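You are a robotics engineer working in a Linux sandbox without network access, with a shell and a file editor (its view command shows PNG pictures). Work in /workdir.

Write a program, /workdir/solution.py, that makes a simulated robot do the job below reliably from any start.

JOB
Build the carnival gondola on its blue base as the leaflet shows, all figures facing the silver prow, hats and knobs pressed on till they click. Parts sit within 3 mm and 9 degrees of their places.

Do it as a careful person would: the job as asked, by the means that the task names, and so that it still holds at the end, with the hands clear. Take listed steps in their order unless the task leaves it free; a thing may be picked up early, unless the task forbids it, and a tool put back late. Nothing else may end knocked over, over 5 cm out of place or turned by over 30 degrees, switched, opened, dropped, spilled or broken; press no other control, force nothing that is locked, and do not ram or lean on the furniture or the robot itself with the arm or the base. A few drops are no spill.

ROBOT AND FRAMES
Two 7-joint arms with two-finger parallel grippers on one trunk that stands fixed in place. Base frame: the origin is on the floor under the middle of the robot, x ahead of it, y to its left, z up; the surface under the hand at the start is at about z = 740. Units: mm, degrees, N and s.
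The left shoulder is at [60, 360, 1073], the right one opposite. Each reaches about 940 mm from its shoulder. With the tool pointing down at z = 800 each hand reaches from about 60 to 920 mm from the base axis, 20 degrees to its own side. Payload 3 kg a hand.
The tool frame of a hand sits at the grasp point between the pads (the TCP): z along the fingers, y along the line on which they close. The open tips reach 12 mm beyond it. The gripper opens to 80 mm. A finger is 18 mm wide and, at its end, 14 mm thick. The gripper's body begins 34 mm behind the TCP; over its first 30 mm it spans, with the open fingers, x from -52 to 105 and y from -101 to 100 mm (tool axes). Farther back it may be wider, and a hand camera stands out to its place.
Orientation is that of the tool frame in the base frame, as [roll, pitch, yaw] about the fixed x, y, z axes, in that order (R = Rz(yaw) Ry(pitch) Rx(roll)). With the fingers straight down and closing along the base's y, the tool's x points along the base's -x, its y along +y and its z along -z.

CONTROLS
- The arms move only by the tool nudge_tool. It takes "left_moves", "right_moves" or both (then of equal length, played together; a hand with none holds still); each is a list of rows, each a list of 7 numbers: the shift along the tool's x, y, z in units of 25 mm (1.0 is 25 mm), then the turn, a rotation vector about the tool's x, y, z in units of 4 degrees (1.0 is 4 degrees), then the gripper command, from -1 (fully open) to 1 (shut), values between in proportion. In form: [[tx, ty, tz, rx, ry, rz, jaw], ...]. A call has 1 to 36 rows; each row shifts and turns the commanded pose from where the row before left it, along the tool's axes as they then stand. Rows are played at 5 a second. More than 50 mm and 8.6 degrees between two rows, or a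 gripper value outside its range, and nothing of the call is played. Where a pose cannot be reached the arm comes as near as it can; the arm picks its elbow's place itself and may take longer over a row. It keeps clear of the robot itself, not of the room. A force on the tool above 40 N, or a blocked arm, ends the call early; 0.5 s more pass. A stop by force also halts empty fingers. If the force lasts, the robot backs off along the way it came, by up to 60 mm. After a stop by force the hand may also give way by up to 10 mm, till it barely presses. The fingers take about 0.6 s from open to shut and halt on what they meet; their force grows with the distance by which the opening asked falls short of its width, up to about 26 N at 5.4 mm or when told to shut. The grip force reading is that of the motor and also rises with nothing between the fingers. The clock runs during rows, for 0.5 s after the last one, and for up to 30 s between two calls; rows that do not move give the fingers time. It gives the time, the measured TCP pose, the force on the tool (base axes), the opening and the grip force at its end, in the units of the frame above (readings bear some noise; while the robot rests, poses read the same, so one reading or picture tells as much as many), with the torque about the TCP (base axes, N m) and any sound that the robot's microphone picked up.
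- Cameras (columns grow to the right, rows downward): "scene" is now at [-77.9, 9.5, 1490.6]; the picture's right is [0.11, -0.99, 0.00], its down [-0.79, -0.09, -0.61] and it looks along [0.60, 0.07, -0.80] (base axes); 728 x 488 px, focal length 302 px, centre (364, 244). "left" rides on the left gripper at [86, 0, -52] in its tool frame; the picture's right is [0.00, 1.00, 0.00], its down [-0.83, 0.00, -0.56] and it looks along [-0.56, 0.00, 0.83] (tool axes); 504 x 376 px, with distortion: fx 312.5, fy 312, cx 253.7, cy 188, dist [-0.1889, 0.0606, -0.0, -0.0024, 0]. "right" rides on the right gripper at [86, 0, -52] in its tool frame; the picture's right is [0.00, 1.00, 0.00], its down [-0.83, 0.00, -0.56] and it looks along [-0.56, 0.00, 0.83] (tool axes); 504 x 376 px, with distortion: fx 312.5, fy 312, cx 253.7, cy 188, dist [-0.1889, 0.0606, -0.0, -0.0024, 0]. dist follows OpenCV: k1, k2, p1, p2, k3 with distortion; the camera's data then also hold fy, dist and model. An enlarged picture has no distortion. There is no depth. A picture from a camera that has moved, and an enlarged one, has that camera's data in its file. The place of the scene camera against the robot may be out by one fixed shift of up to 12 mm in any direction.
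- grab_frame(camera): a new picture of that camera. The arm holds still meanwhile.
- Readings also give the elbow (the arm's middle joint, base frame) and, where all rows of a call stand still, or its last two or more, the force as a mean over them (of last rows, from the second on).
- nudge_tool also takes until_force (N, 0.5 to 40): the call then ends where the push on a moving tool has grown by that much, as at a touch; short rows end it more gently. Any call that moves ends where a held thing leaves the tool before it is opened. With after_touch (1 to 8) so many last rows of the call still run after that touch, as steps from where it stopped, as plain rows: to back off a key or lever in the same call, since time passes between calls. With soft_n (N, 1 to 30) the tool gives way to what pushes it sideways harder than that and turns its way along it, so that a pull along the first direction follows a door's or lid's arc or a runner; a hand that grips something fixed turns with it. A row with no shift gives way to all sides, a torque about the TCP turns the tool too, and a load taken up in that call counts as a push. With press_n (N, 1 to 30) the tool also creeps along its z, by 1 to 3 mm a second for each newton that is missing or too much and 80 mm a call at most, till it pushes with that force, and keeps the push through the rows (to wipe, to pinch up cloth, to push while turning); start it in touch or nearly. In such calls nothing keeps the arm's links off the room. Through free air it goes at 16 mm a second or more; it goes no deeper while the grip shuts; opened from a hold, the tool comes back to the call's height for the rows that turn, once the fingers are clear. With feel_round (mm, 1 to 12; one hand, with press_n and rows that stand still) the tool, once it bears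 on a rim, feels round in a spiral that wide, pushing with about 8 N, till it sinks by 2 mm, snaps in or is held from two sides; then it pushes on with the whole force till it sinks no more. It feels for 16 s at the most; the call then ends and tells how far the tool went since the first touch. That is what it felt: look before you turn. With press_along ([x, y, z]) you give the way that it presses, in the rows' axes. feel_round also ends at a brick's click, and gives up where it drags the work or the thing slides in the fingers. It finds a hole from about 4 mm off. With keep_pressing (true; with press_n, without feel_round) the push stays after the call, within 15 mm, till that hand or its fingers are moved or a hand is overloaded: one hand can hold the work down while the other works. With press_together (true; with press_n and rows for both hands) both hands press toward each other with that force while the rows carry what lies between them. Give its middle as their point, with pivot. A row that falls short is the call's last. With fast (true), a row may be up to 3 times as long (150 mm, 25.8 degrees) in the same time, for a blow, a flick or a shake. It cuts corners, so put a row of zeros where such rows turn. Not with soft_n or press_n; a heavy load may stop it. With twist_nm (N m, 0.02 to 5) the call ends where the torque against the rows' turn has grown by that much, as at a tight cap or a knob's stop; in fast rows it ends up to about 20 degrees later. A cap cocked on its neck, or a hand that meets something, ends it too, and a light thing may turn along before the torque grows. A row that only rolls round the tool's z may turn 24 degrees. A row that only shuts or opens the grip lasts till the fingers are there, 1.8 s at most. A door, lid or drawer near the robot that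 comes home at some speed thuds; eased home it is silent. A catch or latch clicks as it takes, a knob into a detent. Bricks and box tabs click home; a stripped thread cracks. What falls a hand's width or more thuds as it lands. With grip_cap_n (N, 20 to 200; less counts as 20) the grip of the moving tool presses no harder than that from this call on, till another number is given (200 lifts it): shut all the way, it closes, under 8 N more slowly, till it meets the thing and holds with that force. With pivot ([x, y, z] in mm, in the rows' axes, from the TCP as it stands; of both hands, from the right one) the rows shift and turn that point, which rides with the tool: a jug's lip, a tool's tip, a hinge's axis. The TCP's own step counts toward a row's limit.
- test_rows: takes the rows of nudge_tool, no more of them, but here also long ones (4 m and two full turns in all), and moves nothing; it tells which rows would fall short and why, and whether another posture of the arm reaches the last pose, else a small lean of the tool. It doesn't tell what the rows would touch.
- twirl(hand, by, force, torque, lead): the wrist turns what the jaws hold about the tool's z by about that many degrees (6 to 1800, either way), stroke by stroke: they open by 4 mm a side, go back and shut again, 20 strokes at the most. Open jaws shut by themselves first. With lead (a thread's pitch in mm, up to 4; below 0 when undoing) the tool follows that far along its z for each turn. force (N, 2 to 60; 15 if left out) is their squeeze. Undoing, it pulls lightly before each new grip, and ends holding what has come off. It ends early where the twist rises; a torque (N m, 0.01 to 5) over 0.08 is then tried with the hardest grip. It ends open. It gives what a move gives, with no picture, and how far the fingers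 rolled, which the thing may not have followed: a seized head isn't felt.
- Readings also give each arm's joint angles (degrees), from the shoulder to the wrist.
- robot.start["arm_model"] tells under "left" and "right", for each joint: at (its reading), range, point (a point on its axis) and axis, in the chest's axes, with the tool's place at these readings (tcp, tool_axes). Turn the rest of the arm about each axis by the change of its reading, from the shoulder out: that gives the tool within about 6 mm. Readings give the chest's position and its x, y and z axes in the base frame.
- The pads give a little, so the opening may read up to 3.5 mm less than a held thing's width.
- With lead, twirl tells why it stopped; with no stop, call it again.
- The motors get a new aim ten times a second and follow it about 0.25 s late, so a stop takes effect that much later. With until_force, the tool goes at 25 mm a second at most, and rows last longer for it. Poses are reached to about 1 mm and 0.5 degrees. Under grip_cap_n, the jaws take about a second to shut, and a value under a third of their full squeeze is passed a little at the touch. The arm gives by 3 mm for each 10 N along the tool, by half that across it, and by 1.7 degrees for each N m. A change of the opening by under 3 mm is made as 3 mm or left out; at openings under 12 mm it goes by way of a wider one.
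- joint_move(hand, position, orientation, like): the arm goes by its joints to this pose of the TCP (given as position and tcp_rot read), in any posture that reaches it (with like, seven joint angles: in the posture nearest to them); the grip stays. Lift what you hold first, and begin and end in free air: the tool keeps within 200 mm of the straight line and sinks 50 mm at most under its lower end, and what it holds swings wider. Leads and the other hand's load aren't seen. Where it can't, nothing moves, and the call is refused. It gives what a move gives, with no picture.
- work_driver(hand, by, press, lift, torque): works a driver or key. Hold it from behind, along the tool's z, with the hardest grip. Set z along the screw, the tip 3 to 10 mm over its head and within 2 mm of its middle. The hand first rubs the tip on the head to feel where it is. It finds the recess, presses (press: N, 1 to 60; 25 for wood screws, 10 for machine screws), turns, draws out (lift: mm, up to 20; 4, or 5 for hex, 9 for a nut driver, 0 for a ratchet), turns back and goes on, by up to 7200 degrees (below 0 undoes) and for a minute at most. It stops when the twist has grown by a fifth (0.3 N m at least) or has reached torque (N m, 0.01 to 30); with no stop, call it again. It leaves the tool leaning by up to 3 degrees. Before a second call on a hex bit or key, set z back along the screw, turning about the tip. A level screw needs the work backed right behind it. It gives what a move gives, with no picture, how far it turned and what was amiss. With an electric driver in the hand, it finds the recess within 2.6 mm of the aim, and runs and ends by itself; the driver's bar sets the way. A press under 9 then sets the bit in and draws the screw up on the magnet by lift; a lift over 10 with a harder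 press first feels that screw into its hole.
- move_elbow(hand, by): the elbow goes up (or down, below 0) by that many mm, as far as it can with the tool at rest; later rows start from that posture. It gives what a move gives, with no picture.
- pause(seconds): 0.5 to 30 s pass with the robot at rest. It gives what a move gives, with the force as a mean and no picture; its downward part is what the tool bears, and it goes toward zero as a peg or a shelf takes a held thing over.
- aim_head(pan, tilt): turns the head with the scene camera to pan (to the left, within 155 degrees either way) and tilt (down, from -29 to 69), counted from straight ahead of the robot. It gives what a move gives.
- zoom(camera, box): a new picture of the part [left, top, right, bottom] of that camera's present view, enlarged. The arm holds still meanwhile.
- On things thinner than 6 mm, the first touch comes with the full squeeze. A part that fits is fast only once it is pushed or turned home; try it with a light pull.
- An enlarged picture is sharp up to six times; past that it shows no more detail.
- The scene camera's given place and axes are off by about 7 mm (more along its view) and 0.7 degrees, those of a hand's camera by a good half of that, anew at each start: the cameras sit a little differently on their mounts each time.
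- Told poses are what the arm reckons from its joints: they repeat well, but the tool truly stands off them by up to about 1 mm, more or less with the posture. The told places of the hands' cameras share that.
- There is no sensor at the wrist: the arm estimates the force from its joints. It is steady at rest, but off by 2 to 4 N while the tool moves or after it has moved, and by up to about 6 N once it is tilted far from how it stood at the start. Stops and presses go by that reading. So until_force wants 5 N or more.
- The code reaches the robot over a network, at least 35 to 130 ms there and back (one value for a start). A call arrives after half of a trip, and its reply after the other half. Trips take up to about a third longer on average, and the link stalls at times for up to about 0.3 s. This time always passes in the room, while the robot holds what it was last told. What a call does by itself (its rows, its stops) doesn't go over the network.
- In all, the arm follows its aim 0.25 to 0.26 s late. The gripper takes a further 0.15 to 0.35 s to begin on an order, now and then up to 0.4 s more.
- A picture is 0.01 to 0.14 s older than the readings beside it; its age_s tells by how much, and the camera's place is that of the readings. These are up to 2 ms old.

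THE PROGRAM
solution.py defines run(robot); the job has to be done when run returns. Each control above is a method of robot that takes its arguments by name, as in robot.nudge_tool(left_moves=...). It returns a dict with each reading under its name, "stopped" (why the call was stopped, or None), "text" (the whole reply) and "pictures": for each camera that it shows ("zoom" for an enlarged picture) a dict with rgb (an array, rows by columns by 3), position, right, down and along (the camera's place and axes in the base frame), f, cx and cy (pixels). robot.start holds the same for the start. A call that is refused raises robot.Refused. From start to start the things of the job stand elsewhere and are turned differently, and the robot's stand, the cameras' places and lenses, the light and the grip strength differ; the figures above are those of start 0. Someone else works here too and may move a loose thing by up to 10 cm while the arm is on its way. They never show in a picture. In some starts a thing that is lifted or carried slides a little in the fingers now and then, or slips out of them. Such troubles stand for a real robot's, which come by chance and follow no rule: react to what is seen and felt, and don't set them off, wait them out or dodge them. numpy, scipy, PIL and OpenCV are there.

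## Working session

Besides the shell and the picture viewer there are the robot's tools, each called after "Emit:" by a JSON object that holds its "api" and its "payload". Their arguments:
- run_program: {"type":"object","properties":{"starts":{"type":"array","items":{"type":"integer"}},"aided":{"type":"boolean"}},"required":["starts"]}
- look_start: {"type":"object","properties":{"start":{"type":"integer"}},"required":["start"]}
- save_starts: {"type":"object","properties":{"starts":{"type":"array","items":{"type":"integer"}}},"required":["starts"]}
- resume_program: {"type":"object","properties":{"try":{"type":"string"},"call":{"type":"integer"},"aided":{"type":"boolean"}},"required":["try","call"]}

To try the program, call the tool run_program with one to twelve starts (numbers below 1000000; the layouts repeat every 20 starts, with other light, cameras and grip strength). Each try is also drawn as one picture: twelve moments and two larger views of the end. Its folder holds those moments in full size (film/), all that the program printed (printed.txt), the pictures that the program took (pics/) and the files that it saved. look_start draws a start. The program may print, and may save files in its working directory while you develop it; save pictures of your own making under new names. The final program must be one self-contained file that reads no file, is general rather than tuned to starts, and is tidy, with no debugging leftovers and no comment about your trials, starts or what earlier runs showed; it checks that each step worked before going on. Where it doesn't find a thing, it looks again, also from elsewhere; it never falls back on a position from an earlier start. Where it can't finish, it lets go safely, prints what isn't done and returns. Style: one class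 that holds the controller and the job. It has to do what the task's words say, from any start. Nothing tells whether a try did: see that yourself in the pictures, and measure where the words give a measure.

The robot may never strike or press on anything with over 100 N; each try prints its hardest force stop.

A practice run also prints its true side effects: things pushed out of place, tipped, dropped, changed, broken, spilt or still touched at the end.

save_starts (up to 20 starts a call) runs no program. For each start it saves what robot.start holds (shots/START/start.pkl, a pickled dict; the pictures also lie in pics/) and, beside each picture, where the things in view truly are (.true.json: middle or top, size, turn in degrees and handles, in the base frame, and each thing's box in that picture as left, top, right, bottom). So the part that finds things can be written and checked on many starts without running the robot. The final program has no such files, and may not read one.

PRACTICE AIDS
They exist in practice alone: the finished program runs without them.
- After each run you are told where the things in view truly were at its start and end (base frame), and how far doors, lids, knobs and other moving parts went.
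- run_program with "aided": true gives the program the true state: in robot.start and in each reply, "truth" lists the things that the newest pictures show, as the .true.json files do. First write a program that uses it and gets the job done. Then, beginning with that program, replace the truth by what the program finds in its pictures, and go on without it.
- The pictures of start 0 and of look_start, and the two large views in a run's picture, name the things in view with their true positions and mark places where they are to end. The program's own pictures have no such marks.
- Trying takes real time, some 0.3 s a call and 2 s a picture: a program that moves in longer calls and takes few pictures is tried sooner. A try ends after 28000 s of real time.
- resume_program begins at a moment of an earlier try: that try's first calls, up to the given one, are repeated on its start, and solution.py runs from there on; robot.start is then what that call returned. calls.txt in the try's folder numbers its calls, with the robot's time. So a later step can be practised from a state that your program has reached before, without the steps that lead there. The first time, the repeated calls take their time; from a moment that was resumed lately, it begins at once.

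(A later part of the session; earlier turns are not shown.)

View /workdir/runs/023_start101/film.png

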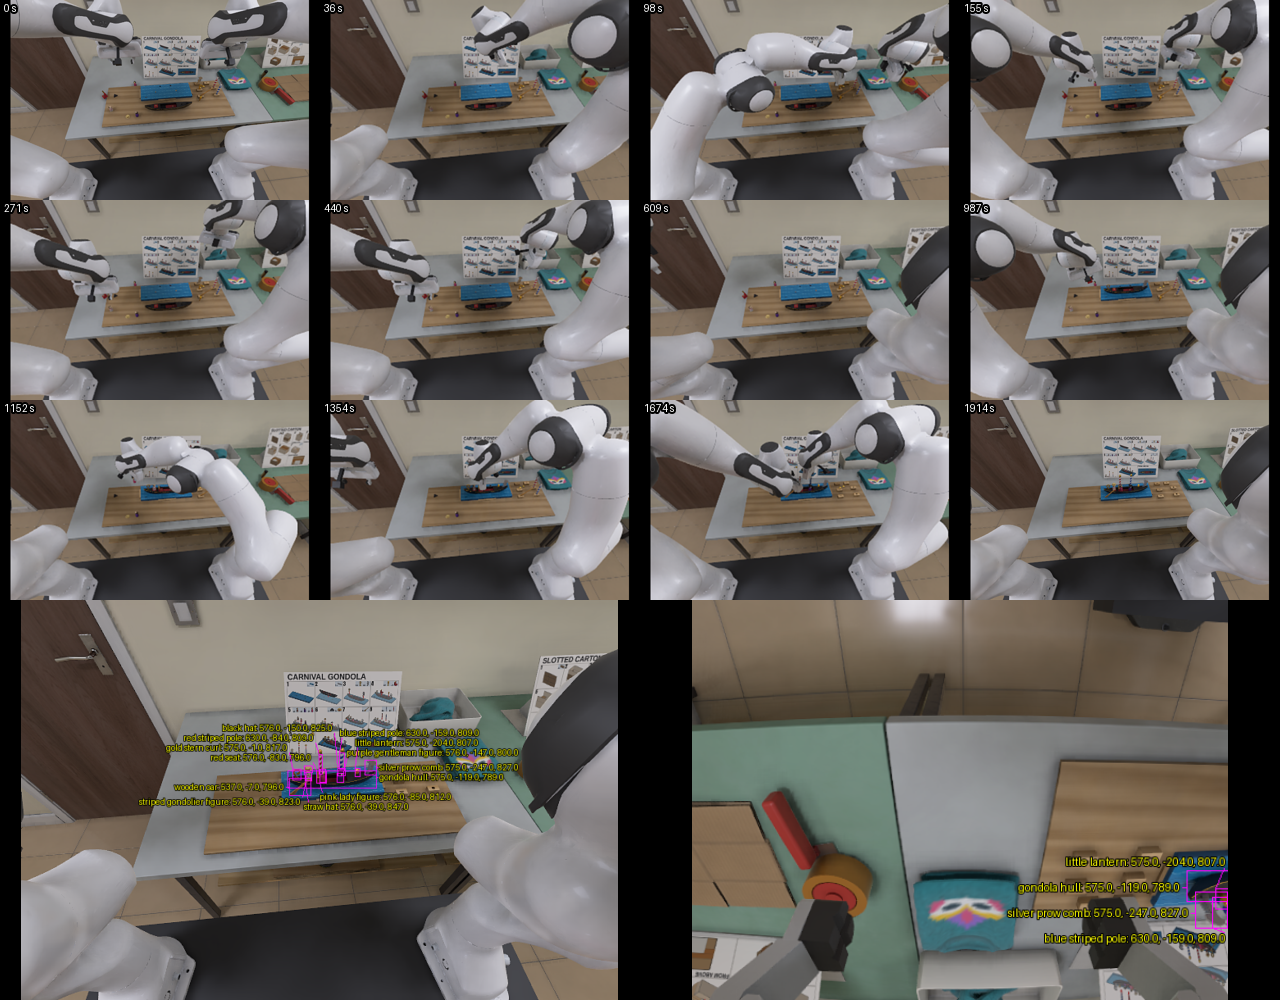

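```bash
cd /workdir && sed -n 176,262p runs/022_start62/log.txt | cut -c1-250
```

```text
   spot blue pole [0.08 0.1  0.84]
   inspect blue pole 2 0.93 [425.59 -61.97 753.44  15.58  56.86  20.98]
PLAN blue pole direct right 3.87 31 31 tilts [9, 68] call 780
   pregrasp 0.76 [-0.87 -0.2  -0.53]
   grip 9.9 11 [-0.44 -0.36  0.78 -0.22  0.07  0.07]
   size_up 0.87 [0.59 0.73 0.49 0.55 0.68 0.92 0.78 0.9 ] moved [ 1.82 -0.41  5.81  0.1  -0.01 -0.  ] drift [-0.27 -0.07 -0.01] rel [ 0.91 -0.09 37.38  0.13  0.23 -0.  ] par [-0.3  -0.48  1.04 -0.11  0.12 -0.14]
   size_up 0.74 [0.5  0.77 0.47 0.65 0.54 0.89 0.62 0.85] moved [-0.14  0.29  0.99  0.09  0.63  1.1 ] drift [-2.21 -2.58 -1.99] rel [-0.69  0.55 19.63  0.4   0.96  0.  ] par [-0.33 -0.51  2.29 -0.17  0.3  -0.27]
   # 811 nudge_tool ["stopped in row 13 (right hand): the force on the tool changed by as much as was asked; the commanded pose now lies on the row's line, as far along as the tool got"]
   in 11.33 [10.65  0.09 -3.87  0.26  0.06  0.02] [1.2, 4.0, -3.6]
   size_up 0.63 [0.49 0.73 0.35 0.55 0.54 0.92 0.79 0.9 ] moved [ 0.18  0.11 -1.2   0.28  0.07 -1.39] drift [-0.5   0.04 -0.15] rel [ 0.8   0.53 28.08  0.19 -0.24 -0.  ] par [-0.35 -0.4   1.04 -0.01  0.09 -0.19]
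   size_up 0.70 [0.5  0.77 0.44 0.64 0.55 0.9  0.61 0.86] moved [-0.24  0.1   1.24 -0.03 -0.16  0.58] drift [-1.94 -2.1  -1.65] rel [-0.5   0.09 19.55  0.13  0.28  0.  ] par [-0.4  -0.48  2.24 -0.16  0.21 -0.16]
   # 824 nudge_tool ["stopped in row 21 (right hand): the force on the tool changed by as much as was asked; the commanded pose now lies on the row's line, as far along as the tool got"]
   in 4.06 [ 3.76  0.5  -1.64 -0.02 -0.21 -0.01] [-0.2, 5.1, -3.2]
   size_up 0.59 [0.35 0.38 0.41 0.59 0.44 0.9  0.83 0.87] moved [ 1.28 -2.5  -0.51 -2.15 -6.17  0.45] drift [-0.46 -0.39  0.1 ] rel [ 1.2  -2.48 -0.4  -1.91 -6.19  0.  ] par [-0.43 -0.53  2.12 -0.07  0.46 -0.22]
   NOT DONE blue pole 4.83 6.5 t 1535.6
   inspect blue pole 2 0.92 [579.61 -59.52 758.41   8.41  -0.22 162.89]
PLAN blue pole direct left 0.08 31 31 tilts [6, 0] call 842
   pregrasp 0.79 [-1.06  0.04 -0.08]
   grip 10.6 11 [-0.03 -0.23  0.27  0.05  0.05  0.11]
   size_up 0.89 [0.52 0.63 0.6  0.51 0.84 0.94 0.78 0.89] moved [-0.74  0.34  0.57 -0.13  0.23 -1.78] drift [-1.39  1.27 -0.17] rel [-0.49 -0.27 31.53  0.02  0.29 -0.  ] par [-0.31 -0.36  1.47  0.21  0.02  0.04]
   size_up 0.83 [0.49 0.58 0.56 0.51 0.84 0.93 0.79 0.91] moved [ 0.28  0.02  0.21  0.25 -0.48  1.57] drift [-1.52  1.06 -0.15] rel [ 0.33  0.05 20.39  0.22 -0.45  0.  ] par [-0.43 -0.38  1.52  0.13  0.06 -0.02]
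   # 871 nudge_tool ["stopped in row 15 (left hand): the force on the tool changed by as much as was asked; the commanded pose now lies on the row's line, as far along as the tool got"]
   in 11.89 [ -0.16   0.45 -11.89   0.17  -0.03  -0.05] [-0.5, 0.5, 0.4]
   size_up 0.87 [0.51 0.57 0.58 0.49 0.84 0.93 0.78 0.91] moved [ 0.27  0.68 -0.17  0.26  0.08 -1.98] drift [-1.21  1.3  -0.44] rel [ 0.27  0.66 28.33 -0.08  0.1  -0.  ] par [-0.41 -0.09  1.31  0.14  0.01  0.02]
   size_up 0.86 [0.52 0.63 0.55 0.5  0.82 0.93 0.8  0.92] moved [ 0.16 -0.52  0.15 -0.29 -0.06 -1.28] drift [-1.29  1.13 -0.07] rel [ 0.52 -0.66 20.39 -0.42  0.08  0.  ] par [-0.58 -0.41  1.49  0.09  0.05 -0.05]
   in 4.39 [ 0.12 -0.05 -4.39 -0.3  -0.15 -0.09] [0.1, 0.4, 8.6]
   size_up 0.86 [0.5  0.72 0.57 0.69 0.83 0.9  0.83 0.88] moved [ 0.25 -0.15 -1.55  0.03 -0.07  0.11] drift [-1.31  1.32 -0.04] rel [ 0.15  0.07 -1.7  -0.01  0.04 -0.  ] par [-0.67 -0.2   1.63  0.05  0.16 -0.01]
   DONE blue pole 1.71 0.0 t 1617.0
PLAN first knob direct left 4.56 22 34 tilts [30, 61] call 891
   pregrasp 1.2 [ 0.71 -0.76  1.69]
   grip 13.3 14 [-0.53 -0.76 -0.56 -0.16  0.12 -0.06]
   size_up 1.02 [0.82 0.78 0.81 0.74] moved [-1.01 -0.22  0.41 -0.42  0.22 -0.2 ] drift [-0.58 -0.61  0.57] rel [-0.87  0.06 25.94 -0.83  0.34 -0.  ] par [-0.04  0.13 -0.23  0.27 -0.45  0.03]
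   size_up 1.04 [0.84 0.83 0.79 0.77] moved [0.06 0.17 0.18 0.27 0.02 0.49] drift [-0.78  0.44  0.03] rel [ 0.34  0.25 12.76  0.4  -0.13 -0.  ] par [-0.05  0.37 -0.    0.13 -0.34 -1.69]
   in 1.23 [-0.82  0.37 -0.99 -0.34 -0.12  0.03] [-0.3, 0.0, 3.7]
   size_up 1.07 [0.85 0.75 0.71 0.68] moved [ 0.43  0.23  1.41 -0.15  0.35 -0.16] drift [-0.39 -0.29  1.1 ] rel [0.29 0.16 1.2  0.56 0.21 0.  ] par [ 0.09  0.34  0.21 -0.42  0.13 -0.86]
   DONE first knob 1.24 0.6 t 1669.2
   touch left [ 0.16  0.41 -0.18  0.2   0.    0.1 ] [-0.1, -1.8, 2.7]
   press 12 False [ 0.73  0.69  0.52 -0.3  -0.    0.1 ] [0.7, -0.9, 11.1]
   # 934 nudge_tool ['heard: snap']
   press 19 True [ 0.66  1.61  2.12 -0.8   0.1   0.1 ] [-0.5, -0.5, 20.4]
PLAN second knob direct right 3.52 34 34 tilts [30, 60] call 935
   pregrasp 1.17 [ 0.51 -1.39  1.59]
   grip 13.3 14 [-0.02 -0.82 -0.52 -0.06  0.01  0.09]
   # 954 nudge_tool ['heard: thud']
Trouble: SABOTAGE second knob
   spot second knob [0.06 0.19 0.19 0.2  0.13 0.14 0.06 0.24 0.38]
   inspect second knob 2 0.31 [ 537.3    27.15  822.15   29.36 -132.35    3.76]
   inspect second knob 3 0.22 [533.98  32.11 813.61  84.31 -22.99  33.1 ]
   spot second knob [0.07 1.05]
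   inspect second knob 2 1.11 [ 652.41  -66.35  748.61   55.77 -101.93  -38.06]
PLAN second knob haul right 2.19 34 34 tilts [0, 0] call 989
   pregrasp 1.18 [ 0.85 -0.81  1.43]
   grip 13.1 14 [-0.18  0.67  0.06 -0.18 -0.1   0.14]
   # 1008 nudge_tool ["stopped in row 15 (right hand): the force on the tool changed by as much as was asked; the commanded pose now lies on the row's line, as far along as the tool got"]
   inspect second knob 2 1.1 [ 350.05   74.71  759.53   58.48 -104.77  -49.11]
PLAN second knob direct right 4.73 34 34 tilts [54, 60] call 1018
   pregrasp 1.18 [ 0.36 -0.28  2.06]
   grip 13.3 14 [ 0.02  0.68 -0.28 -0.13  0.14  0.14]
   size_up 0.99 [0.76 0.77 0.41 0.36] moved [ 0.53 -0.61  0.28 -0.62  0.08 -0.06] drift [-0.19 -0.29 -0.25] rel [ 1.14 -0.54 23.59 -1.3   0.06 -0.  ] par [-0.18  0.09  2.14 -0.46  0.07 -0.32]
   size_up 1.02 [0.79 0.81 0.43 0.5 ] moved [-0.02  0.07  0.16  0.2  -0.09 -0.6 ] drift [-0.26 -0.32 -0.69] rel [ 0.73 -0.27  9.78  0.2   0.01 -0.  ] par [ 0.01  0.15  4.63 -0.59  0.23 -0.38]
   in 2.08 [-1.66 -0.11 -1.3   0.21  0.08 -0.09] [-0.6, 5.3, 3.8]
   size_up 0.91 [0.64 0.71 0.66 0.72] moved [ 1.54  0.01  2.2   0.61 -0.18 -1.91] drift [-0.21  0.21  0.05] rel [ 0.06 -0.08  0.68  0.94 -3.4   0.  ] par [-1.39  0.46  6.15 -1.22 -2.96 -0.46]
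   DONE second knob 0.85 3.5 t 1928.7
   touch right [ 0.23  0.35 -0.31  0.1  -0.1   0.  ] [-1.0, 2.9, 4.7]
   press 12 False [ 0.02 -0.71  0.09  0.2  -0.   -0.  ] [-1.5, 1.6, 11.2]
   press 19 False [ 0.87 -2.41  0.39  0.5   0.1  -0.  ] [-0.2, 2.3, 18.0]
   press 25 False [-0.2  -0.5   0.89  0.7   0.2  -0.  ] [0.1, 4.5, 23.8]
   press 30 False [ 0.37 -0.22  0.99  0.8   0.2  -0.  ] [-0.2, 2.4, 30.0]
   inspect second knob 2 1.07 [ 576.32  -67.51  863.48    4.54    2.55 -104.77]
PLAN second knob direct right 0.04 34 34 tilts [5, 0] call 1069
   pregrasp 1.05 [-0.11 -0.77  0.85]
   grip 13.3 14 [-0.3   0.02  0.02 -0.07 -0.05 -0.05]
   size_up 1.05 [0.81 0.79 0.37 0.14] moved [-0.43 -0.   -0.47 -0.11 -0.14  0.19] drift [-0.03 -0.97 -0.05] rel [-1.49  0.63 23.9   1.98  5.16 -0.  ] par [-3.63  1.73  1.36  2.04  5.29 -0.16]
   size_up 1.04 [0.78 0.79 0.5  0.14] moved [ 0.02  0.08  0.05  0.08 -0.12 -0.64] drift [ 0.17 -1.01 -0.77] rel [-1.61  0.67 11.18  0.08  2.67  0.  ] par [-5.17  2.21  2.65  2.09  7.97 -1.29]
   # 1092 nudge_tool ["stopped in row 13 (right hand): the force on the tool changed by as much as was asked; the commanded pose now lies on the row's line, as far along as the tool got"]
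   in 3.96 [-0.45 -0.12 -3.96  0.31 -0.41 -0.07] [-0.5, 3.1, 2.5]
   size_up 1.02 [0.78 0.77 0.3  0.11] moved [ 0.08 -0.04 -0.42  0.03  0.12  0.62] drift [ 0.79 -1.62 -0.43] rel [ 1.87 -1.59 21.18 -3.39 -9.16  0.  ] par [ 0.56 -0.74  2.5  -0.99 -1.2   0.26]
   size_up 1.08 [0.82 0.8  0.23 0.09] moved [-0.    0.04  0.41 -0.15 -0.29 -0.2 ] drift [ 0.12 -0.66 -0.46] rel [ 2.26  1.57 10.18 -0.86 -0.14  0.  ] par [ 2.68  0.61  4.65 -1.34 -0.7  -0.25]
   in -1.51 [ 0.4   0.21  1.5  -0.2   0.25  0.01] [-1.9, 2.4, 1.2]
   size_up 0.04 [0.13 0.2  0.24 0.34] moved [-7.14  0.24  0.3  -1.16  2.6  -0.32] drift [-0.28  0.15 -0.46] rel [-5.09 -1.41  0.73 -1.28 -2.37  0.  ] par [ 4.81 -1.03  3.84 -1.49 -5.67  0.24]
   NOT DONE second knob 5.64 2.7 t 2016.9
   inspect second knob 2 0.06 [566.98 -67.41 886.72 116.52  -0.52 112.61]
   inspect second knob 3 0.14 [569.81 -77.61 867.47 -47.56   1.62 -45.39]
   spot second knob [0.01 0.78]
   inspect second knob 2 1.14 [724.22  47.81 745.68  82.05 -39.29  27.7 ]
Trouble: there is no way to grip the second knob
   inspect second knob 2 1.11 [724.12  47.75 745.68  80.98 -40.88  29.19]
```

```bash
cd /workdir && ls runs/023_start101 runs/023_start101/pics | head -30; ls runs/023_start101/pics | wc -l; awk 'NR<330' runs/023_start101/calls.txt | cut -c1-40 | awk '{printf "%s | ", $0}' | cut -c1-6000; ls -la --time-style=full-iso runs/023_start101/ runs/023_start102 | head -30
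```

```text
runs/023_start101:
calls.txt
film
film.png
pics
printed.txt
solution.py

runs/023_start101/pics:
000_left.json
000_left.png
000_right.json
000_right.png
000_scene.json
000_scene.png
001_zoom.json
001_zoom.png
008_zoom.json
008_zoom.png
012_zoom.json
012_zoom.png
015_zoom.json
015_zoom.png
016_zoom.json
016_zoom.png
020_zoom.json
020_zoom.png
021_zoom.json
021_zoom.png
022_zoom.json
692
1 0.2 s zoom | 2 2.5 s joint_move | 3 4.1 s joint_move | 4 6.5 s joint_move | 5 8.5 s nudge_tool | 6 9.6 s pause | 7 9.7 s zoom | 8 11.1 s nudge_tool | 9 12.2 s pause | 10 12.3 s zoom | 11 13.8 s nudge_tool | 12 15.0 s pause | 13 15.0 s zoom | 14 15.1 s zoom | 15 16.4 s nudge_tool | 16 17.6 s pause | 17 17.6 s zoom | 18 17.7 s zoom | 19 17.9 s zoom | 20 20.1 s joint_move | 21 22.0 s joint_move | 22 23.9 s joint_move | 23 26.1 s joint_move | 24 28.6 s joint_move | 25 31.1 s nudge_tool | 26 32.2 s pause | 27 32.3 s zoom | 28 33.7 s nudge_tool | 29 34.9 s pause | 30 34.9 s zoom | 31 36.3 s nudge_tool | 32 37.4 s pause | 33 37.5 s zoom | 34 37.5 s zoom | 35 38.9 s nudge_tool | 36 40.0 s pause | 37 40.1 s zoom | 38 40.1 s zoom | 39 40.4 s zoom | 40 42.6 s joint_move | 41 44.8 s joint_move | 42 46.0 s pause | 43 46.0 s zoom | 44 46.2 s zoom | 45 46.2 s zoom | 46 46.3 s zoom | 47 46.3 s zoom | 48 46.4 s zoom | 49 46.4 s zoom | 50 63.7 s joint_move | 51 65.7 s joint_move | 52 66.9 s pause | 53 66.9 s zoom | 54 67.0 s zoom | 55 70.4 s joint_move | 56 71.6 s pause | 57 71.6 s zoom | 58 71.7 s zoom | 59 75.4 s joint_move | 60 76.8 s joint_move | 61 78.0 s pause | 62 78.0 s zoom | 63 82.1 s joint_move | 64 83.3 s pause | 65 83.3 s zoom | 66 83.4 s zoom | 67 83.4 s zoom | 68 83.5 s zoom | 69 83.6 s zoom | 70 83.6 s zoom | 71 87.3 s joint_move | 72 88.4 s pause | 73 88.5 s zoom | 74 90.4 s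 joint_move | 75 92.5 s joint_move | 76 94.4 s joint_move | 77 96.9 s joint_move | 78 98.1 s pause | 79 98.1 s zoom | 80 98.2 s zoom | 81 98.2 s zoom | 82 101.9 s joint_move | 83 103.7 s joint_move | 84 106.5 s joint_move | 85 108.2 s joint_move | 86 110.0 s joint_move | 87 111.2 s pause | 88 111.2 s zoom | 89 111.3 s zoom | 90 114.4 s joint_move | 91 115.5 s pause | 92 115.6 s zoom | 93 119.0 s joint_move | 94 120.6 s joint_move | 95 121.8 s pause | 96 121.8 s zoom | 97 121.9 s zoom | 98 124.2 s joint_move | 99 125.4 s pause | 100 125.4 s zoom | 101 146.9 s joint_move | 102 148.0 s pause | 103 148.1 s zoom | 104 150.9 s joint_move | 105 152.0 s pause | 106 152.2 s zoom | 107 155.1 s joint_move | 108 156.2 s pause | 109 156.2 s zoom | 110 160.0 s joint_move | 111 161.1 s pause | 112 161.1 s zoom | 113 161.2 s zoom | 114 161.2 s zoom | 115 164.1 s joint_move | 116 166.2 s joint_move | 117 167.4 s pause | 118 167.4 s zoom | 119 172.1 s joint_move | 120 173.8 s joint_move | 121 174.9 s pause | 122 175.0 s zoom | 123 178.4 s joint_move | 124 179.6 s pause | 125 179.6 s zoom | 126 190.0 s nudge_tool | 127 193.9 s joint_move | 128 195.9 s nudge_tool | 129 197.0 s pause | 130 197.1 s zoom | 131 214.4 s joint_move | 132 216.7 s joint_move | 133 217.8 s pause | 134 217.9 s zoom | 135 221.3 s joint_move | 136 223.2 s joint_move | 137 224.3 s pause | 138 224.4 s zoom | 139 242.8 s joint_move | 140 246.0 s joint_move | 141 247.2 s pause | 142 247.2 s zoom | 143 271.1 s nudge_tool | 144 274.7 s joint_move | 145 278.5 s joint_move | 146 279.6 s nudge_tool | 147 280.7 s pause | 148 280.8 s zoom | 149 280.8 s zoom | 150 280.9 s zoom | 151 280.9 s zoom | 152 281.3 s zoom | 153 283.4 s zoom | 154 286.4 s zoom | 155 289.6 s zoom | 156 293.3 s zoom | 157 297.1 s zoom | 158 301.0 s zoom | 159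 304.7 s zoom | 160 312.1 s joint_move | 161 314.3 s nudge_tool | 162 315.4 s pause | 163 315.5 s zoom | 164 317.5 s joint_move | 165 318.6 s pause | 166 318.7 s zoom | 167 329.1 s joint_move | 168 330.5 s pause | 169 330.6 s zoom | 170 347.8 s joint_move | 171 348.9 s pause | 172 348.9 s zoom | 173 349.0 s zoom | 174 349.0 s zoom | 175 349.1 s zoom | 176 349.4 s zoom | 177 352.4 s zoom | 178 355.4 s zoom | 179 358.4 s zoom | 180 361.6 s zoom | 181 364.0 s zoom | 182 366.4 s zoom | 183 370.6 s zoom | 184 374.9 s zoom | 185 382.3 s joint_move | 186 383.4 s pause | 187 383.5 s zoom | 188 385.5 s joint_move | 189 386.6 s pause | 190 386.7 s zoom | 191 398.0 s joint_move | 192 399.1 s pause | 193 399.2 s zoom | 194 417.0 s joint_move | 195 418.1 s pause | 196 418.1 s zoom | 197 420.6 s joint_move | 198 421.9 s pause | 199 421.9 s zoom | 200 439.6 s joint_move | 201 440.7 s pause | 202 440.7 s zoom | 203 460.6 s joint_move | 204 461.8 s pause | 205 461.8 s zoom | 206 461.8 s zoom | 207 461.9 s zoom | 208 461.9 s zoom | 209 462.2 s zoom | 210 464.8 s zoom | 211 467.2 s zoom | 212 469.8 s zoom | 213 472.4 s zoom | 214 475.4 s zoom | 215 478.3 s joint_move | 216 479.5 s pause | 217 479.5 s zoom | 218 483.6 s joint_move | 219 484.7 s pause | 220 484.8 s zoom | 221 489.0 s joint_move | 222 492.7 s joint_move | 223 493.9 s pause | 224 493.9 s zoom | 225 494.0 s zoom | 226 494.0 s zoom | 227 494.1 s zoom | 228 494.4 s zoom | 229 497.1 s zoom | 230 499.6 s zoom | 231 502.1 s zoom | 232 504.8 s zoom | 233 507.6 s zoom | 234 509.4 s zoom | 235 512.1 s zoom | 236 515.0 s zoom | 237 519.1 s joint_move | 238 520.3 s pause | 239 520.3 s zoom | 240 524.5 s joint_move | 241 525.7 s pause | 242 525.7 s zoom | 243 544.5 s joint_move | 244 547.8 s joint_move | 245 548.9 s pause | 246 548.9 s zoom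 | 247 573.2 s joint_move | 248 575.4 s joint_move | 249 576.6 s pause | 250 576.6 s zoom | 251 576.6 s zoom | 252 576.7 s zoom | 253 576.8 s zoom | 254 577.1 s zoom | 255 582.2 s joint_move | 256 586.3 s joint_move | 257 587.4 s pause | 258 587.5 s zoom | 259 589.4 s joint_move | 260 590.5 s pause | 261 590.5 s zoom | 262 603.9 s joint_move | 263 605.9 s joint_move | 264 608.8 s joint_move | 265 610.4 s joint_move | 266 612.4 s joint_move | 267 614.5 s joint_move | 268 615.7 s pause | 269 615.7 s zoom | 270 633.5 s joint_move | 271 635.3 s joint_move | 272 638.1 s joint_move | 273 639.3 s pause | 274 639.3 s zoom | 275 639.4 s zoom | 276 639.6 s zoom | 277 642.4 s zoom | 278 645.3 s zoom | 279 650.7 s joint_move | 280 651.9 s pause | 281 651.9 s zoom | 282 655.3 s joint_move | 283 656.4 s pause | 284 656.5 s zoom | 285 671.4 s joint_move | 286 672.5 s pause | 287 672.5 s zoom | 288 694.6 s joint_move | 289 697.9 s joint_move | 290 699.1 s pause | 291 699.1 s zoom | 292 699.2 s zoom
runs/023_start101/:
total 1560
drwxr-xr-x  4 agent agent    4096 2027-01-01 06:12:01.598931381 +0000 .
drwxr-xr-x 68 agent agent    4096 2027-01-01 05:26:21.682831239 +0000 ..
-rw-r--r--  1 agent agent   21960 1970-01-01 00:00:00.000000000 +0000 calls.txt
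drwxr-xr-x  2 agent agent    4096 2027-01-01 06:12:00.534931342 +0000 film
-rw-r--r--  1 agent agent 1425735 1970-01-01 00:00:00.000000000 +0000 film.png
drwxr-xr-x  2 agent agent   20480 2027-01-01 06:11:16.759758042 +0000 pics
-rw-r--r--  1 agent agent     173 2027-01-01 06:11:23.138993031 +0000 printed.txt
-rw-r--r--  1 agent agent  105217 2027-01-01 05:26:21.691326800 +0000 solution.py

runs/023_start102:
total 1536
drwxr-xr-x  4 agent agent    4096 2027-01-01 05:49:14.250881405 +0000 .
drwxr-xr-x 68 agent agent    4096 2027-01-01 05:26:21.682831239 +0000 ..
-rw-r--r--  1 agent agent   13855 1970-01-01 00:00:00.000000000 +0000 calls.txt
drwxr-xr-x  2 agent agent    4096 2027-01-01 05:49:13.330881372 +0000 film
-rw-r--r--  1 agent agent 1410597 1970-01-01 00:00:00.000000000 +0000 film.png
drwxr-xr-x  2 agent agent   20480 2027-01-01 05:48:40.818880184 +0000 pics
-rw-r--r--  1 agent agent      22 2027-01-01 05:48:49.886880515 +0000 printed.txt
-rw-r--r--  1 agent agent  105217 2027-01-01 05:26:21.658866872 +0000 solution.py
```

```bash
cd /workdir && cat src/3b_search.py
```

```text
# ------------------------------------------------------------------------------------------ search

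# The least and the most hue (degrees), saturation and value that each paint shows.
PAINTS = {
    "black": ((-180, 0.00, 0), (180, 0.30, 58)), "white": ((-180, 0.00, 80), (180, 0.22, 255)),
    "gold": ((32, 0.62, 60), (50, 1.00, 255)), "silver": ((-180, 0.00, 70), (180, 0.42, 255)),
    "red": ((-6, 0.55, 35), (10, 1.00, 255)), "bluish": ((-145, 0.30, 35), (-125, 1.00, 255)),
    "pink": ((-26, 0.48, 50), (-10, 0.75, 255)), "purple": ((-105, 0.38, 25), (-70, 0.85, 255)),
    "skin": ((20, 0.22, 90), (38, 0.45, 255)), "hair": ((0, 0.20, 20), (32, 0.55, 68)),
    "straw": ((39, 0.36, 90), (52, 0.58, 255)), "oak": ((28, 0.53, 50), (37, 0.75, 255)),
    "water": ((-164, 0.45, 50), (-148, 0.90, 255)), "reddish": ((-6, 0.25, 35), (10, 1.00, 255)),
}
STRIPES = {"red stripes": "reddish", "blue stripes": "bluish"}


def paint_map(rgb, paint):
    """How well each pixel goes with a paint, from 0 to 1."""
    if paint in STRIPES:
        return np.maximum(paint_map(rgb, STRIPES[paint]), 0.7 * paint_map(rgb, "white"))
    colours = cv2.cvtColor(rgb.astype(np.float32), cv2.COLOR_RGB2HSV)
    colours[..., 0] = (colours[..., 0] + 180) % 360 - 180
    off = (colours - colours.clip(*np.float32(PAINTS[paint]))) / np.float32([6, 0.09, 18])
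    return np.exp(-(off ** 2).sum(-1))


def paints_of(body):
    return sorted(set(body.mesh.paints) & {*PAINTS, *STRIPES})


def paint_spots(view, body, count):
    """Pixels where the view should show the body's paints, and these paints."""
    shape, eye = body.mesh, view.camera[:3, 3]
    faces, spots = shape.skin_faces[:4 * count], shape.skin[:4 * count]
    facing = (shape.normals[faces] * unit(apply(inv(body.pose), eye) - spots)).sum(1) > 0.35
    keep = np.flatnonzero(facing & np.isin(shape.paints[faces], [*PAINTS, *STRIPES]))[:count]
    points = apply(body.pose, spots[keep])
    seen = in_picture(view, project(view, points)) & ~hidden(eye, points, scene_with(view.scene, body), 0.2)
    return project(view, points[seen]), shape.paints[faces[keep[seen]]]


def shrunk(view, middle, radius, density):
    """The part of a view round a point, with no more than so many pixels for each mm."""
    factor = min(1.0, density / scale_at(view, middle))
    corners = project(view, middle + radius * np.array(list(itertools.product((-1, 1), repeat=3))))
    low = corners.min(0).clip(0, view.size - 12 / factor).clip(0).astype(int)
    high = np.maximum(corners.max(0), low + 12 / factor).astype(int)
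    rgb = cv2.resize(view.rgb[low[1]:high[1], low[0]:high[0]], None, fx=factor, fy=factor, interpolation=cv2.INTER_AREA)
    eye = view.camera[:3, 3]
    near = [body for body in view.scene if body.pose is not None and np.linalg.norm(
        np.cross(middle_of(body) - eye, unit(middle - eye))) < body.mesh.radius + radius]
    return make_view(rgb, view.camera, view.f * factor, (view.centre - low + 0.5) * factor - 0.5, near)


def edge_maps(view):
    """How clear an edge there is at or beside each pixel, for eight directions."""
    across, down = cv2.Sobel(view.tones, -1, 1, 0) / 8, cv2.Sobel(view.tones, -1, 0, 1) / 8
    slopes = np.array([np.linalg.norm(across * np.cos(a) + down * np.sin(a), axis=2)
                       for a in np.arange(8, dtype=np.float32) * np.pi / 8])
    strength = np.maximum(slopes - np.roll(slopes, 4, 0) - 0.5 * view.grain, 0)
    return strength / (strength + 0.04 * (view.tones[..., 0] + 24))


def best(scored):
    return max(scored, key=lambda entry: entry[0])


def grid(step, *reaches):
    """Offsets along the three axes, up to the reaches either way."""
    steps = [step * np.arange(-(reach // step), reach // step + 1) for reach in reaches]
    return np.stack(np.meshgrid(*steps), -1).reshape(-1, 3)


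def density_for(body):
    """The pixels for each mm at which a body is searched for."""
    return max(20 / body.mesh.radius, 0.9 if body.mesh.radius < 100 else 0.35)


def seek(views, body, poses, offsets, density):
    """Shifts each pose by the offset with which the body best matches the views. Returns (score, pose), best first."""
    middles = np.array([apply(pose, body.mesh.middle) for pose in poses])
    middle = middles.mean(0)
    radius = body.mesh.radius + np.abs(middles - middle).max() + np.abs(offsets).max()
    paints = paints_of(body)
    scores = np.zeros((len(poses), len(offsets)), np.float32)
    for view in views:
        view = shrunk(view, middle, radius, density)
        layers = np.array([*edge_maps(view), *(paint_map(view.rgb, paint) for paint in paints)], np.float32)
        moves = (project(view, middle + offsets) - project(view, middle)).round().astype(int)
        border = np.abs(moves).max()
        layers = np.pad(layers, [(0, 0), (border, border), (border, border)])
        strides = [1, layers.shape[2]]
        moves, move_of = np.unique(moves @ strides, return_inverse=True)

        def response(pixels, layer):
            cells = (pixels.round().astype(int) + border) @ strides + layer * layers[0].size
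            return layers.take(cells[:, None] + moves).sum(0) / (len(cells) + 6)

        for k, pose in enumerate(poses):
            _, pixels, normals = outline(view, body_at(body, pose), 110)
            edges = response(pixels, np.round(np.arctan2(normals[:, 1], normals[:, 0]) * 8 / np.pi).astype(int) % 8)
            pixels, names = paint_spots(view, body_at(body, pose), 70)
            scores[k] += np.sqrt(edges * response(pixels, 8 + np.searchsorted(paints, names)))[move_of]
    best = scores.max(1) / len(views)
    return [(best[k], shift(*offsets[scores[k].argmax()]) @ poses[k]) for k in np.argsort(-best)]


def edge_match(view, body):
    """The share of the body's edges that the view shows where they should be."""
    points, pixels, normals = outline(view, body, 500)
    if not len(points):
        return 0.0
    tolerance = max(1.0, 0.3 * np.median(scale_at(view, points)))
    offsets, clear = nearest_edges(view, pixels, normals, 1.5 * tolerance)
    return (clear * np.exp(-(offsets / tolerance) ** 2)).sum() / (len(points) + 10)


def paint_match(view, body):
    """How well the view shows each of the body's paints where it should be."""
    pixels, names = paint_spots(view, body, 200)
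    colours = view.rgb[tuple(pixels.round().astype(int).T[::-1])]
    matches = [(0.01 + paint_map(colours[None, names == paint], paint).mean()) ** np.mean(names == paint) for paint in set(names)]
    return np.prod(matches) * len(names) / (len(names) + 4)


def likeness(views, part, pose):
    """How well the views show a body where it is thought to be; 1 is what is usual for it."""
    body = body_at(part, pose)
    return np.mean([edge_match(view, body) * paint_match(view, body) ** 0.4 for view in views]) / part.usual


def broadside(body, eye):
    """How large a body looks to an eye: 1 from its broadest side, little for a plate edge on."""
    spread = np.cov(body.mesh.skin[:200].T)
    sight = unit(apply(inv(body.pose), eye) - body.mesh.middle)
    return np.sqrt(np.linalg.eigvalsh(spread)[0] * sight @ np.linalg.solve(spread, sight))


def distinct(directions, degrees, symmetry):
    """Thins out directions in the frame of a part that looks the same after so many turns about z."""
    turns = np.array([turn(z=360 * k / symmetry)[:3, :3] for k in range(symmetry)])
    kept, taken = [], np.zeros((0, 3))
    for direction in directions:
        if np.all(taken @ direction < np.cos(np.radians(degrees))):
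            kept.append(direction)
            taken = np.r_[taken, turns @ direction]
    return kept


def resting_sides(part):
    """The directions in a part that can point down while it lies on a table."""
    hull, weight = ConvexHull(part.mesh.corners), part.mesh.skin.mean(0)
    normals, heights = hull.equations[:, :3], -hull.equations @ np.r_[weight, 1]
    feet = np.c_[weight + normals * heights[:, None], np.ones(len(heights))]
    stable = np.flatnonzero((feet @ hull.equations.T).max(1) < 0.05)
    return distinct([-UP, *normals[stable[np.argsort(heights[stable])]]], 50, part.symmetry)


def resting_poses(part, middle, side):
    """Poses about a middle with one side down, turned about the vertical in steps of a few pixels."""
    step = np.degrees(4.5 / (part.mesh.radius * density_for(part)))
    laid = frame(Rotation.align_vectors([-UP], [side])[0].as_matrix()) @ shift(*-part.mesh.middle)
    ways = np.arange(0, 360 / part.symmetry if abs(side[2]) > 0.999 else 360, step)
    return [shift(*middle) @ turn(z=way) @ laid for way in ways]


def spins(part, pose):
    """The poses in which a part looks the same."""
    return [pose @ turn(z=360 * k / part.symmetry) for k in range(part.symmetry)]


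def offset_from(part, pose, goal):
    """How far a part's pose is from a goal, in mm at its middle and in degrees."""
    middle = shift(*part.mesh.middle * ([1, 1, 1] if part.symmetry == 1 else UP))
    mm, degrees = min((gap(same @ middle, goal @ middle) for same in spins(part, pose)), key=lambda pair: pair[1])
    return mm, angle(pose[:3, 2], goal[:3, 2]) if part.symmetry == ROUND else degrees


def differing(part, ranked, count, degrees):
    """The first few of the ranked poses that lie some way apart or are turned by so much from each other."""
    kept = []
    for _, pose in ranked:
        if len(kept) < count and all(np.any(np.greater(offset_from(part, pose, other), (5, degrees))) for other in kept):
            kept.append(pose)
    return kept


def fitted(views, part, ranked, count):
    """Fits the first few of the ranked poses that differ. Returns (likeness, pose) for each."""
    found = []
    for pose in differing(part, ranked, count, 22):
        guess, own = body_at(part, pose), [copy.copy(view) for view in views]
        stands = [([view], STAND) for view in own if len(own) > 1]
        fit(own, [(guess, leeway(4, 12))], stands, reaches=np.geomspace(2.5 / density_for(part), 0.25, 9))
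        found.append((likeness(own, part, guess.pose), guess.pose))
    return found


def telling(views, part, pose):
    """Whether a match would mean something. Seen edge on, a part goes with any straight line."""
    return max(broadside(body_at(part, pose), view.camera[:3, 3]) for view in views) > 0.35


def seek_any_way(views, part, middle, reaches):
    """Ranks poses of a part that may lean in any way: the best of many attitudes are varied in ever finer steps."""
    density, centre = density_for(part), shift(*part.mesh.middle)

    def ranking(poses, step, reach, finer):
        poses = [pose for pose in poses if telling(views, part, pose)]
        return seek(views, part, poses, grid(step / density, *np.minimum(reaches, reach / density)), finer * density)

    count = 600 + int(2 * part.mesh.radius ** 2 / part.symmetry)
    ranked = ranking(shift(*middle) @ ATTITUDES[:count] @ inv(centre), 1.15, np.inf, 1.15)
    for count, degrees, finer in ((40, 8, 1.3), (12, 4, 1.6)):
        turns = [centre @ turn(*vector) @ inv(centre) for vector in degrees * grid(1, 1, 1, 1)]
        poses = [pose @ more for pose in differing(part, ranked, count, 2 * degrees) for more in turns]
        ranked = ranking(poses, 1 / finer, 3.1 / finer, finer)
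    return ranked


def above_ground(part, pose, ground):
    """The share of a part that is not sunk in a relief; what plugs into a hole does not count."""
    points = apply(pose, part.mesh.skin[part.mesh.skin[:, 2] >= part.depth * (part.name in HOLDERS)])
    return np.mean(points[:, 2] > height_at(ground, points) - 1.8)


def landed(part, pose, ground):
    """The pose set right on a relief, if it is so near to it that the part must rest there."""
    depth = sunk(ground, [pose], np.r_[part.mesh.corners, part.mesh.skin])[0]
    return shift(z=depth * (abs(depth) < 4)) @ pose


def spun(views, part, pose):
    """Likenesses and poses for the turns of a part about its own axis that go best with the views."""
    fine = density_for(part)
    poses = [pose @ turn(z=way) for way in range(0, 360 // part.symmetry, 6) if part.symmetry != ROUND]
    return fitted(views, part, seek(views, part, poses, grid(0.6 / fine, *[0.7 / fine] * 3), 2 * fine), 3) if poses else []


def recognise(views, part, reach, ground):
    """The likeness and the pose of a part that is within reach of where it is thought to be, however it lies."""
    middle, fine = middle_of(part), density_for(part)
    coarse = [shrunk(view, middle, part.mesh.radius + reach, fine) for view in views]
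    found = []

    def keep(scored):
        """Of poses that match alike, the one that explains more edges is worth more."""
        for score, pose in scored:
            score *= above_ground(part, pose, ground) ** 3
            edges = sum(len(outline(view, body_at(part, pose), 2000)[0]) for view in coarse)
            found.append((score * edges ** 0.4, score, pose))

    def try_out(poses, count):
        keep(fitted(views, part, seek(views, part, poses, grid(1.2 / fine, reach, reach, reach), fine), count))

    try_out([part.pose], 1)
    for side in resting_sides(part):
        try_out(resting_poses(part, middle, side), 2)
        if best(found)[1] > CLEARLY + 0.1:
            break
    if best(found)[1] < CLEARLY:
        keep(fitted(views, part, seek_any_way(views, part, middle, [reach] * 3), 4))
    keep(spun(views, part, best(found)[2]))
    _, score, pose = best(found)
    return score, landed(part, pose, ground)


def silhouette(view, *bodies):
    mask = np.zeros(view.size[::-1], np.uint8)
    for body in bodies:
        triangles = apply(body.pose, body.mesh.corners)[body.mesh.faces]
        ahead = apply(inv(view.camera), triangles)[..., 2].min(1) > 30
        for triangle in project(view, triangles[ahead]):
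            cv2.fillConvexPoly(mask, triangle.round().astype(np.int32), 1)
    return mask


def sightings(view, part, free, ground):
    """The places round which the free pixels of a view have most of a part's paints and of edges."""
    names, amounts = np.unique(part.mesh.paints[part.mesh.skin_faces], return_counts=True)
    blur = 0.3 * part.mesh.radius * scale_at(view, on_level(view, view.size / 2, TABLE))

    def share(layer):
        return cv2.GaussianBlur(np.float32(layer * free), (0, 0), blur)

    signs = share(edge_maps(view).max(0) ** 2)
    for name, amount in zip(names, amounts / amounts.sum()):
        if name in paints_of(part):
            signs *= (0.02 + share(paint_map(view.rgb, STRIPES.get(name, name)))) ** amount
    for _ in range(5):
        _, strength, _, pixel = cv2.minMaxLoc(signs)
        cv2.circle(signs, pixel, int(3.5 * blur), 0, -1)
        if strength > 0.002:
            place = on_level(view, pixel, TABLE + 25)
            yield apply(grounded(view, place + circle(6, -10), ground), place)


def grounded(view, points, ground):
    """The shift along the line of sight after which the points rest on a relief."""
    moves = np.arange(-90, 80)[:, None] * unit(points.mean(0) - view.camera[:3, 3])
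    clouds = points + moves[:, None]
    return shift(*moves[np.argmax(np.mean(clouds[..., 2] < height_at(ground, clouds) + 1, 1) > 0.15)])


def resting_at(view, part, place, ground, leaning):
    """The likeness and the pose of a part that lies, or maybe leans, about where a view shows a place."""
    views, reaches = [Record(**{**vars(view), "scene": []})], (4 + 0.45 * part.mesh.radius) * (1 - UP)
    poses = [pose for side in resting_sides(part) for pose in resting_poses(part, place, side) if telling(views, part, pose)]
    found = fitted(views, part, seek(views, part, poses, grid(1 / density_for(part), *reaches), density_for(part)), 3)
    if leaning and best(found)[0] < CLEARLY:
        found += fitted(views, part, seek_any_way(views, part, place, reaches), 4)
    score, pose = best((score * telling(views, part, pose), pose) for score, pose in found)
    return score, grounded(view, apply(pose, part.mesh.skin[:200]), ground) @ pose


def blue_slab(view):
    """The pose of the blue patch that is most like the base in size, but for a half turn."""
    mask = cv2.morphologyEx(np.uint8(paint_map(view.rgb, "water") > 0.4), cv2.MORPH_CLOSE, np.ones((3, 3)))
    slabs = [cv2.minAreaRect(on_level(view, pixels[:, 0], TABLE + 27)[:, :2].astype(np.float32))
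             for pixels in cv2.findContours(mask, cv2.RETR_EXTERNAL, cv2.CHAIN_APPROX_SIMPLE)[0]]
    slabs = [(abs(max(size) - 350) + abs(min(size) - 130), *centre, way + 90 * (size[0] < size[1]))
             for centre, size, way in slabs]
    misfit, x, y, way = min(slabs, default=(np.inf, 0, 0, 0))
    return shift(x, y, TABLE + 27) @ turn(z=way) if misfit < 70 else None


TABLE = 740.0
ATTITUDES = np.array([frame(rotation) for rotation in Rotation.random(4000, 0).as_matrix()])
STAND = leeway(0.9, 0.1)
CLEARLY, FAIRLY, FAINTLY = 0.8, 0.6, 0.42
```

```bash
cd /workdir && ls runs/023_start101/pics | grep png | sed -n 50,110p | tr '\n' ' '; cat mont.py; cat runs/023_start101/pics/022_zoom.json; uptime; ps aux --sort=-%cpu | head -5
```

```text
104_zoom.png 1050_zoom.png 1051_zoom.png 1052_zoom.png 1053_zoom.png 1058_zoom.png 105_zoom.png 1062_zoom.png 1069_zoom.png 1081_zoom.png 1082_zoom.png 1085_zoom.png 1086_zoom.png 108_zoom.png 1091_zoom.png 1092_zoom.png 1106_zoom.png 1107_zoom.png 1108_zoom.png 1109_zoom.png 1112_zoom.png 1113_zoom.png 1114_zoom.png 1115_zoom.png 113_zoom.png 114_zoom.png 118_zoom.png 122_zoom.png 125_zoom.png 129_zoom.png 132_zoom.png 133_zoom.png 134_zoom.png 139_zoom.png 144_zoom.png 147_zoom.png 153_zoom.png 158_zoom.png 162_zoom.png 167_zoom.png 174_zoom.png 175_zoom.png 176_zoom.png 177_zoom.png 178_zoom.png 179_zoom.png 180_zoom.png 182_zoom.png 183_zoom.png 184_zoom.png 185_zoom.png 186_zoom.png 191_zoom.png 194_zoom.png 198_zoom.png 202_zoom.png 203_zoom.png 204_zoom.png 205_zoom.png 206_zoom.png 207_zoom.png import sys, cv2, numpy as np
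# usage: mont.py out cols scale files...
out, cols, sc = sys.argv[1], int(sys.argv[2]), float(sys.argv[3])
ims=[cv2.imread(f) for f in sys.argv[4:]]
if sc<0: sc=-sc; ims=[np.ascontiguousarray(i[::-1,::-1]) for i in ims]
ims=[cv2.resize(i,None,fx=sc,fy=sc,interpolation=cv2.INTER_AREA if sc<1 else cv2.INTER_CUBIC) for i in ims]
h=max(i.shape[0] for i in ims); w=max(i.shape[1] for i in ims)
rows=(len(ims)+cols-1)//cols
M=np.zeros((rows*h,cols*w,3),np.uint8)
for k,(i,f) in enumerate(zip(ims,sys.argv[4:])):
    i=i.copy(); cv2.putText(i,f.split('/')[-1][:-4],(3,12),0,0.4,(0,255,255),1)
    M[k//cols*h:k//cols*h+i.shape[0],k%cols*w:k%cols*w+i.shape[1]]=i
cv2.imwrite(out,M)
{"position": [571.8, 22.9, 1114.9], "right": [1.0, 0.004, -0.0], "down": [0.0039, -0.9975, 0.0713], "along": [0.0002, -0.0713, -0.9975], "f": 392.4, "cx": 226.8, "cy": 104.4, "age_s": 0.131} 06:33:31 up 13:20,  0 users,  load average: 0.02, 0.03, 0.04
USER       PID %CPU %MEM    VSZ   RSS TTY      STAT START   TIME COMMAND
root         1  0.3  0.3  65520 13392 ?        S<Ll  2026   2:43 /process_api --firecracker-init --addr 0.0.0.0:2024 --max-ws-buffer-size 32768 --block-local-connections --log-vsock-port 5002 --control-vsock-port 5001 --listen-vsock-port 2024 --tcp-readiness-only --auth-required
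root      4750  0.0  0.0      0     0 ?        I    05:49   0:00 [kworker/1:2-events_power_efficient]
root      4751  0.0  0.0      0     0 ?        I    05:52   0:00 [kworker/0:2-cgroup_pidlist_destroy]
```

```bash
cd /workdir/runs/023_start101/pics && python /workdir/mont.py /tmp/m.png 4 -0.7 056_zoom.png 057_zoom.png 153_zoom.png 158_zoom.png 162_zoom.png 167_zoom.png 191_zoom.png 194_zoom.png 2>&1 | tail -1; ls | grep png | sort -n | sed -n 15,40p | tr '\n' ' '
```

```text
TypeError: 'NoneType' object is not subscriptable
040_zoom.png 043_zoom.png 044_zoom.png 045_zoom.png 050_zoom.png 051_zoom.png 052_zoom.png 053_zoom.png 054_zoom.png 055_zoom.png 056_zoom.png 061_zoom.png 062_zoom.png 066_zoom.png 067_zoom.png 072_zoom.png 076_zoom.png 077_zoom.png 078_zoom.png 079_zoom.png 080_zoom.png 081_zoom.png 085_zoom.png 093_zoom.png 094_zoom.png 095_zoom.png 
```

```bash
cd /workdir/runs/023_start101/pics && python /workdir/mont.py /tmp/m.png 4 -0.7 061_zoom.png 066_zoom.png 153_zoom.png 158_zoom.png 162_zoom.png 167_zoom.png 191_zoom.png 194_zoom.png
```

```text
(no output)
```

View /tmp/m.png

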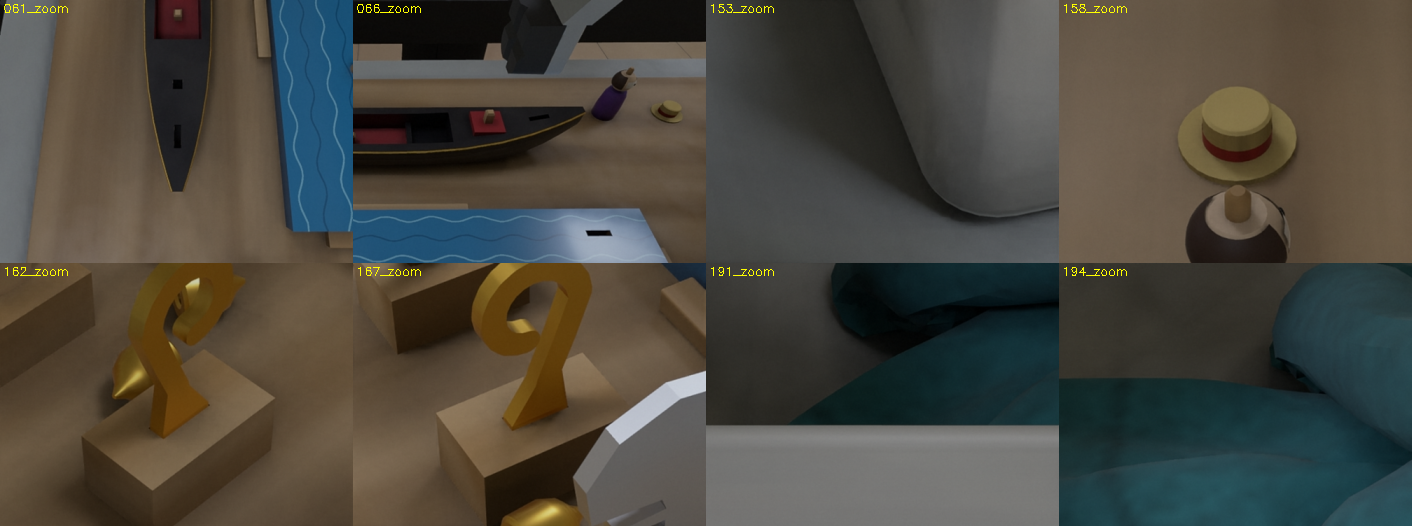

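```bash
cd /workdir && grep -h END runs/021_*/log.txt runs/020_*/log.txt; head -30 src/1_geom.py; for d in runs/021_*; do stat -c '%n %y' $d/solution.py $d/printed.txt; done; cd runs/023_start102/pics; ls -l --time-style=full-iso *.png | awk '{print $7, $9}' | sort | awk 'NR%20==1' | cut -c1-8,19- | tr '\n' ' '
```

```text
END not done: [] t 1335.2 cpu 328
END not done: [] t 1122.6 cpu 168
END not done: ['straw hat'] t 1459.0 cpu 130
END not done: [] t 977.7 cpu 105
"""Builds the carnival gondola with two arms.

Every part has a mesh. Parts are found, and measured in the fingers and over their seats, by fitting
these meshes to the edges in the pictures. Poses are 4 x 4 matrices, lengths are in mm. A part's frame
has its origin at the middle of its foot, z up and x toward the prow.
"""
import copy
import functools
import itertools
from types import SimpleNamespace as Record

import cv2
import numpy as np
from scipy.linalg import block_diag
from scipy.spatial import ConvexHull, KDTree
from scipy.spatial.transform import Rotation

# ---------------------------------------------------------------------------------------- geometry

UP = np.array([0.0, 0.0, 1.0])


def unit(v):
    v = np.asarray(v, float)
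    return v / np.maximum(np.linalg.norm(v, axis=-1, keepdims=True), 1e-12)


def frame(rotation=np.eye(3), origin=(0, 0, 0)):
    pose = np.eye(4)
    pose[:3, :3], pose[:3, 3] = rotation, origin
runs/021_start40/solution.py 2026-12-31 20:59:10.047931118 +0000
runs/021_start40/printed.txt 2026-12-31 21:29:55.869786451 +0000
runs/021_start46/solution.py 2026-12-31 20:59:10.129348923 +0000
runs/021_start46/printed.txt 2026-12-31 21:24:31.385774591 +0000
runs/021_start52/solution.py 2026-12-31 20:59:06.454197792 +0000
runs/021_start52/printed.txt 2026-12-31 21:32:23.737798974 +0000
runs/021_start55/solution.py 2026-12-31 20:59:07.729586976 +0000
runs/021_start55/printed.txt 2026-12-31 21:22:07.887039412 +0000
00:00:00 000_left.png 00:00:00 052_zoom.png 00:00:00 091_zoom.png 00:00:00 157_zoom.png 00:00:00 232_zoom.png 00:00:00 283_zoom.png 00:00:00 383_zoom.png 00:00:00 476_zoom.png 00:00:00 561_zoom.png 00:00:00 616_zoom.png 00:00:00 721_zoom.png grep: runs/020_*/log.txt: No such file or directory
```

```bash
cd /workdir && grep -n -A8 "def pole_shell" src/2_models.py; cd runs/022_start62/show && python /workdir/mont.py /tmp/m.png 1 0.7 049_redpole.png 051_bluepole.png 062_bluepole.png 070_secondknob.png
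```

```text
123:def pole_shell(paint):
124-    return (lathe([(4.5, 0), (5.5, 1.5), (5.5, 14), (5.5, 104.5)], lambda point: paint if 15 < point[2] < 104 else "white")
125-            + round_peg(2.2, 104.5, 110))
126-
127-
128-def knob_shell():
129-    return (lathe([(5.95, 0), (6.95, 1), (6.95, 9), (5.5, 12.4), (2.5, 15), (0.6, 17.9)], "gold")
130-            + socket(circle(3.3, 0)))
131-
```

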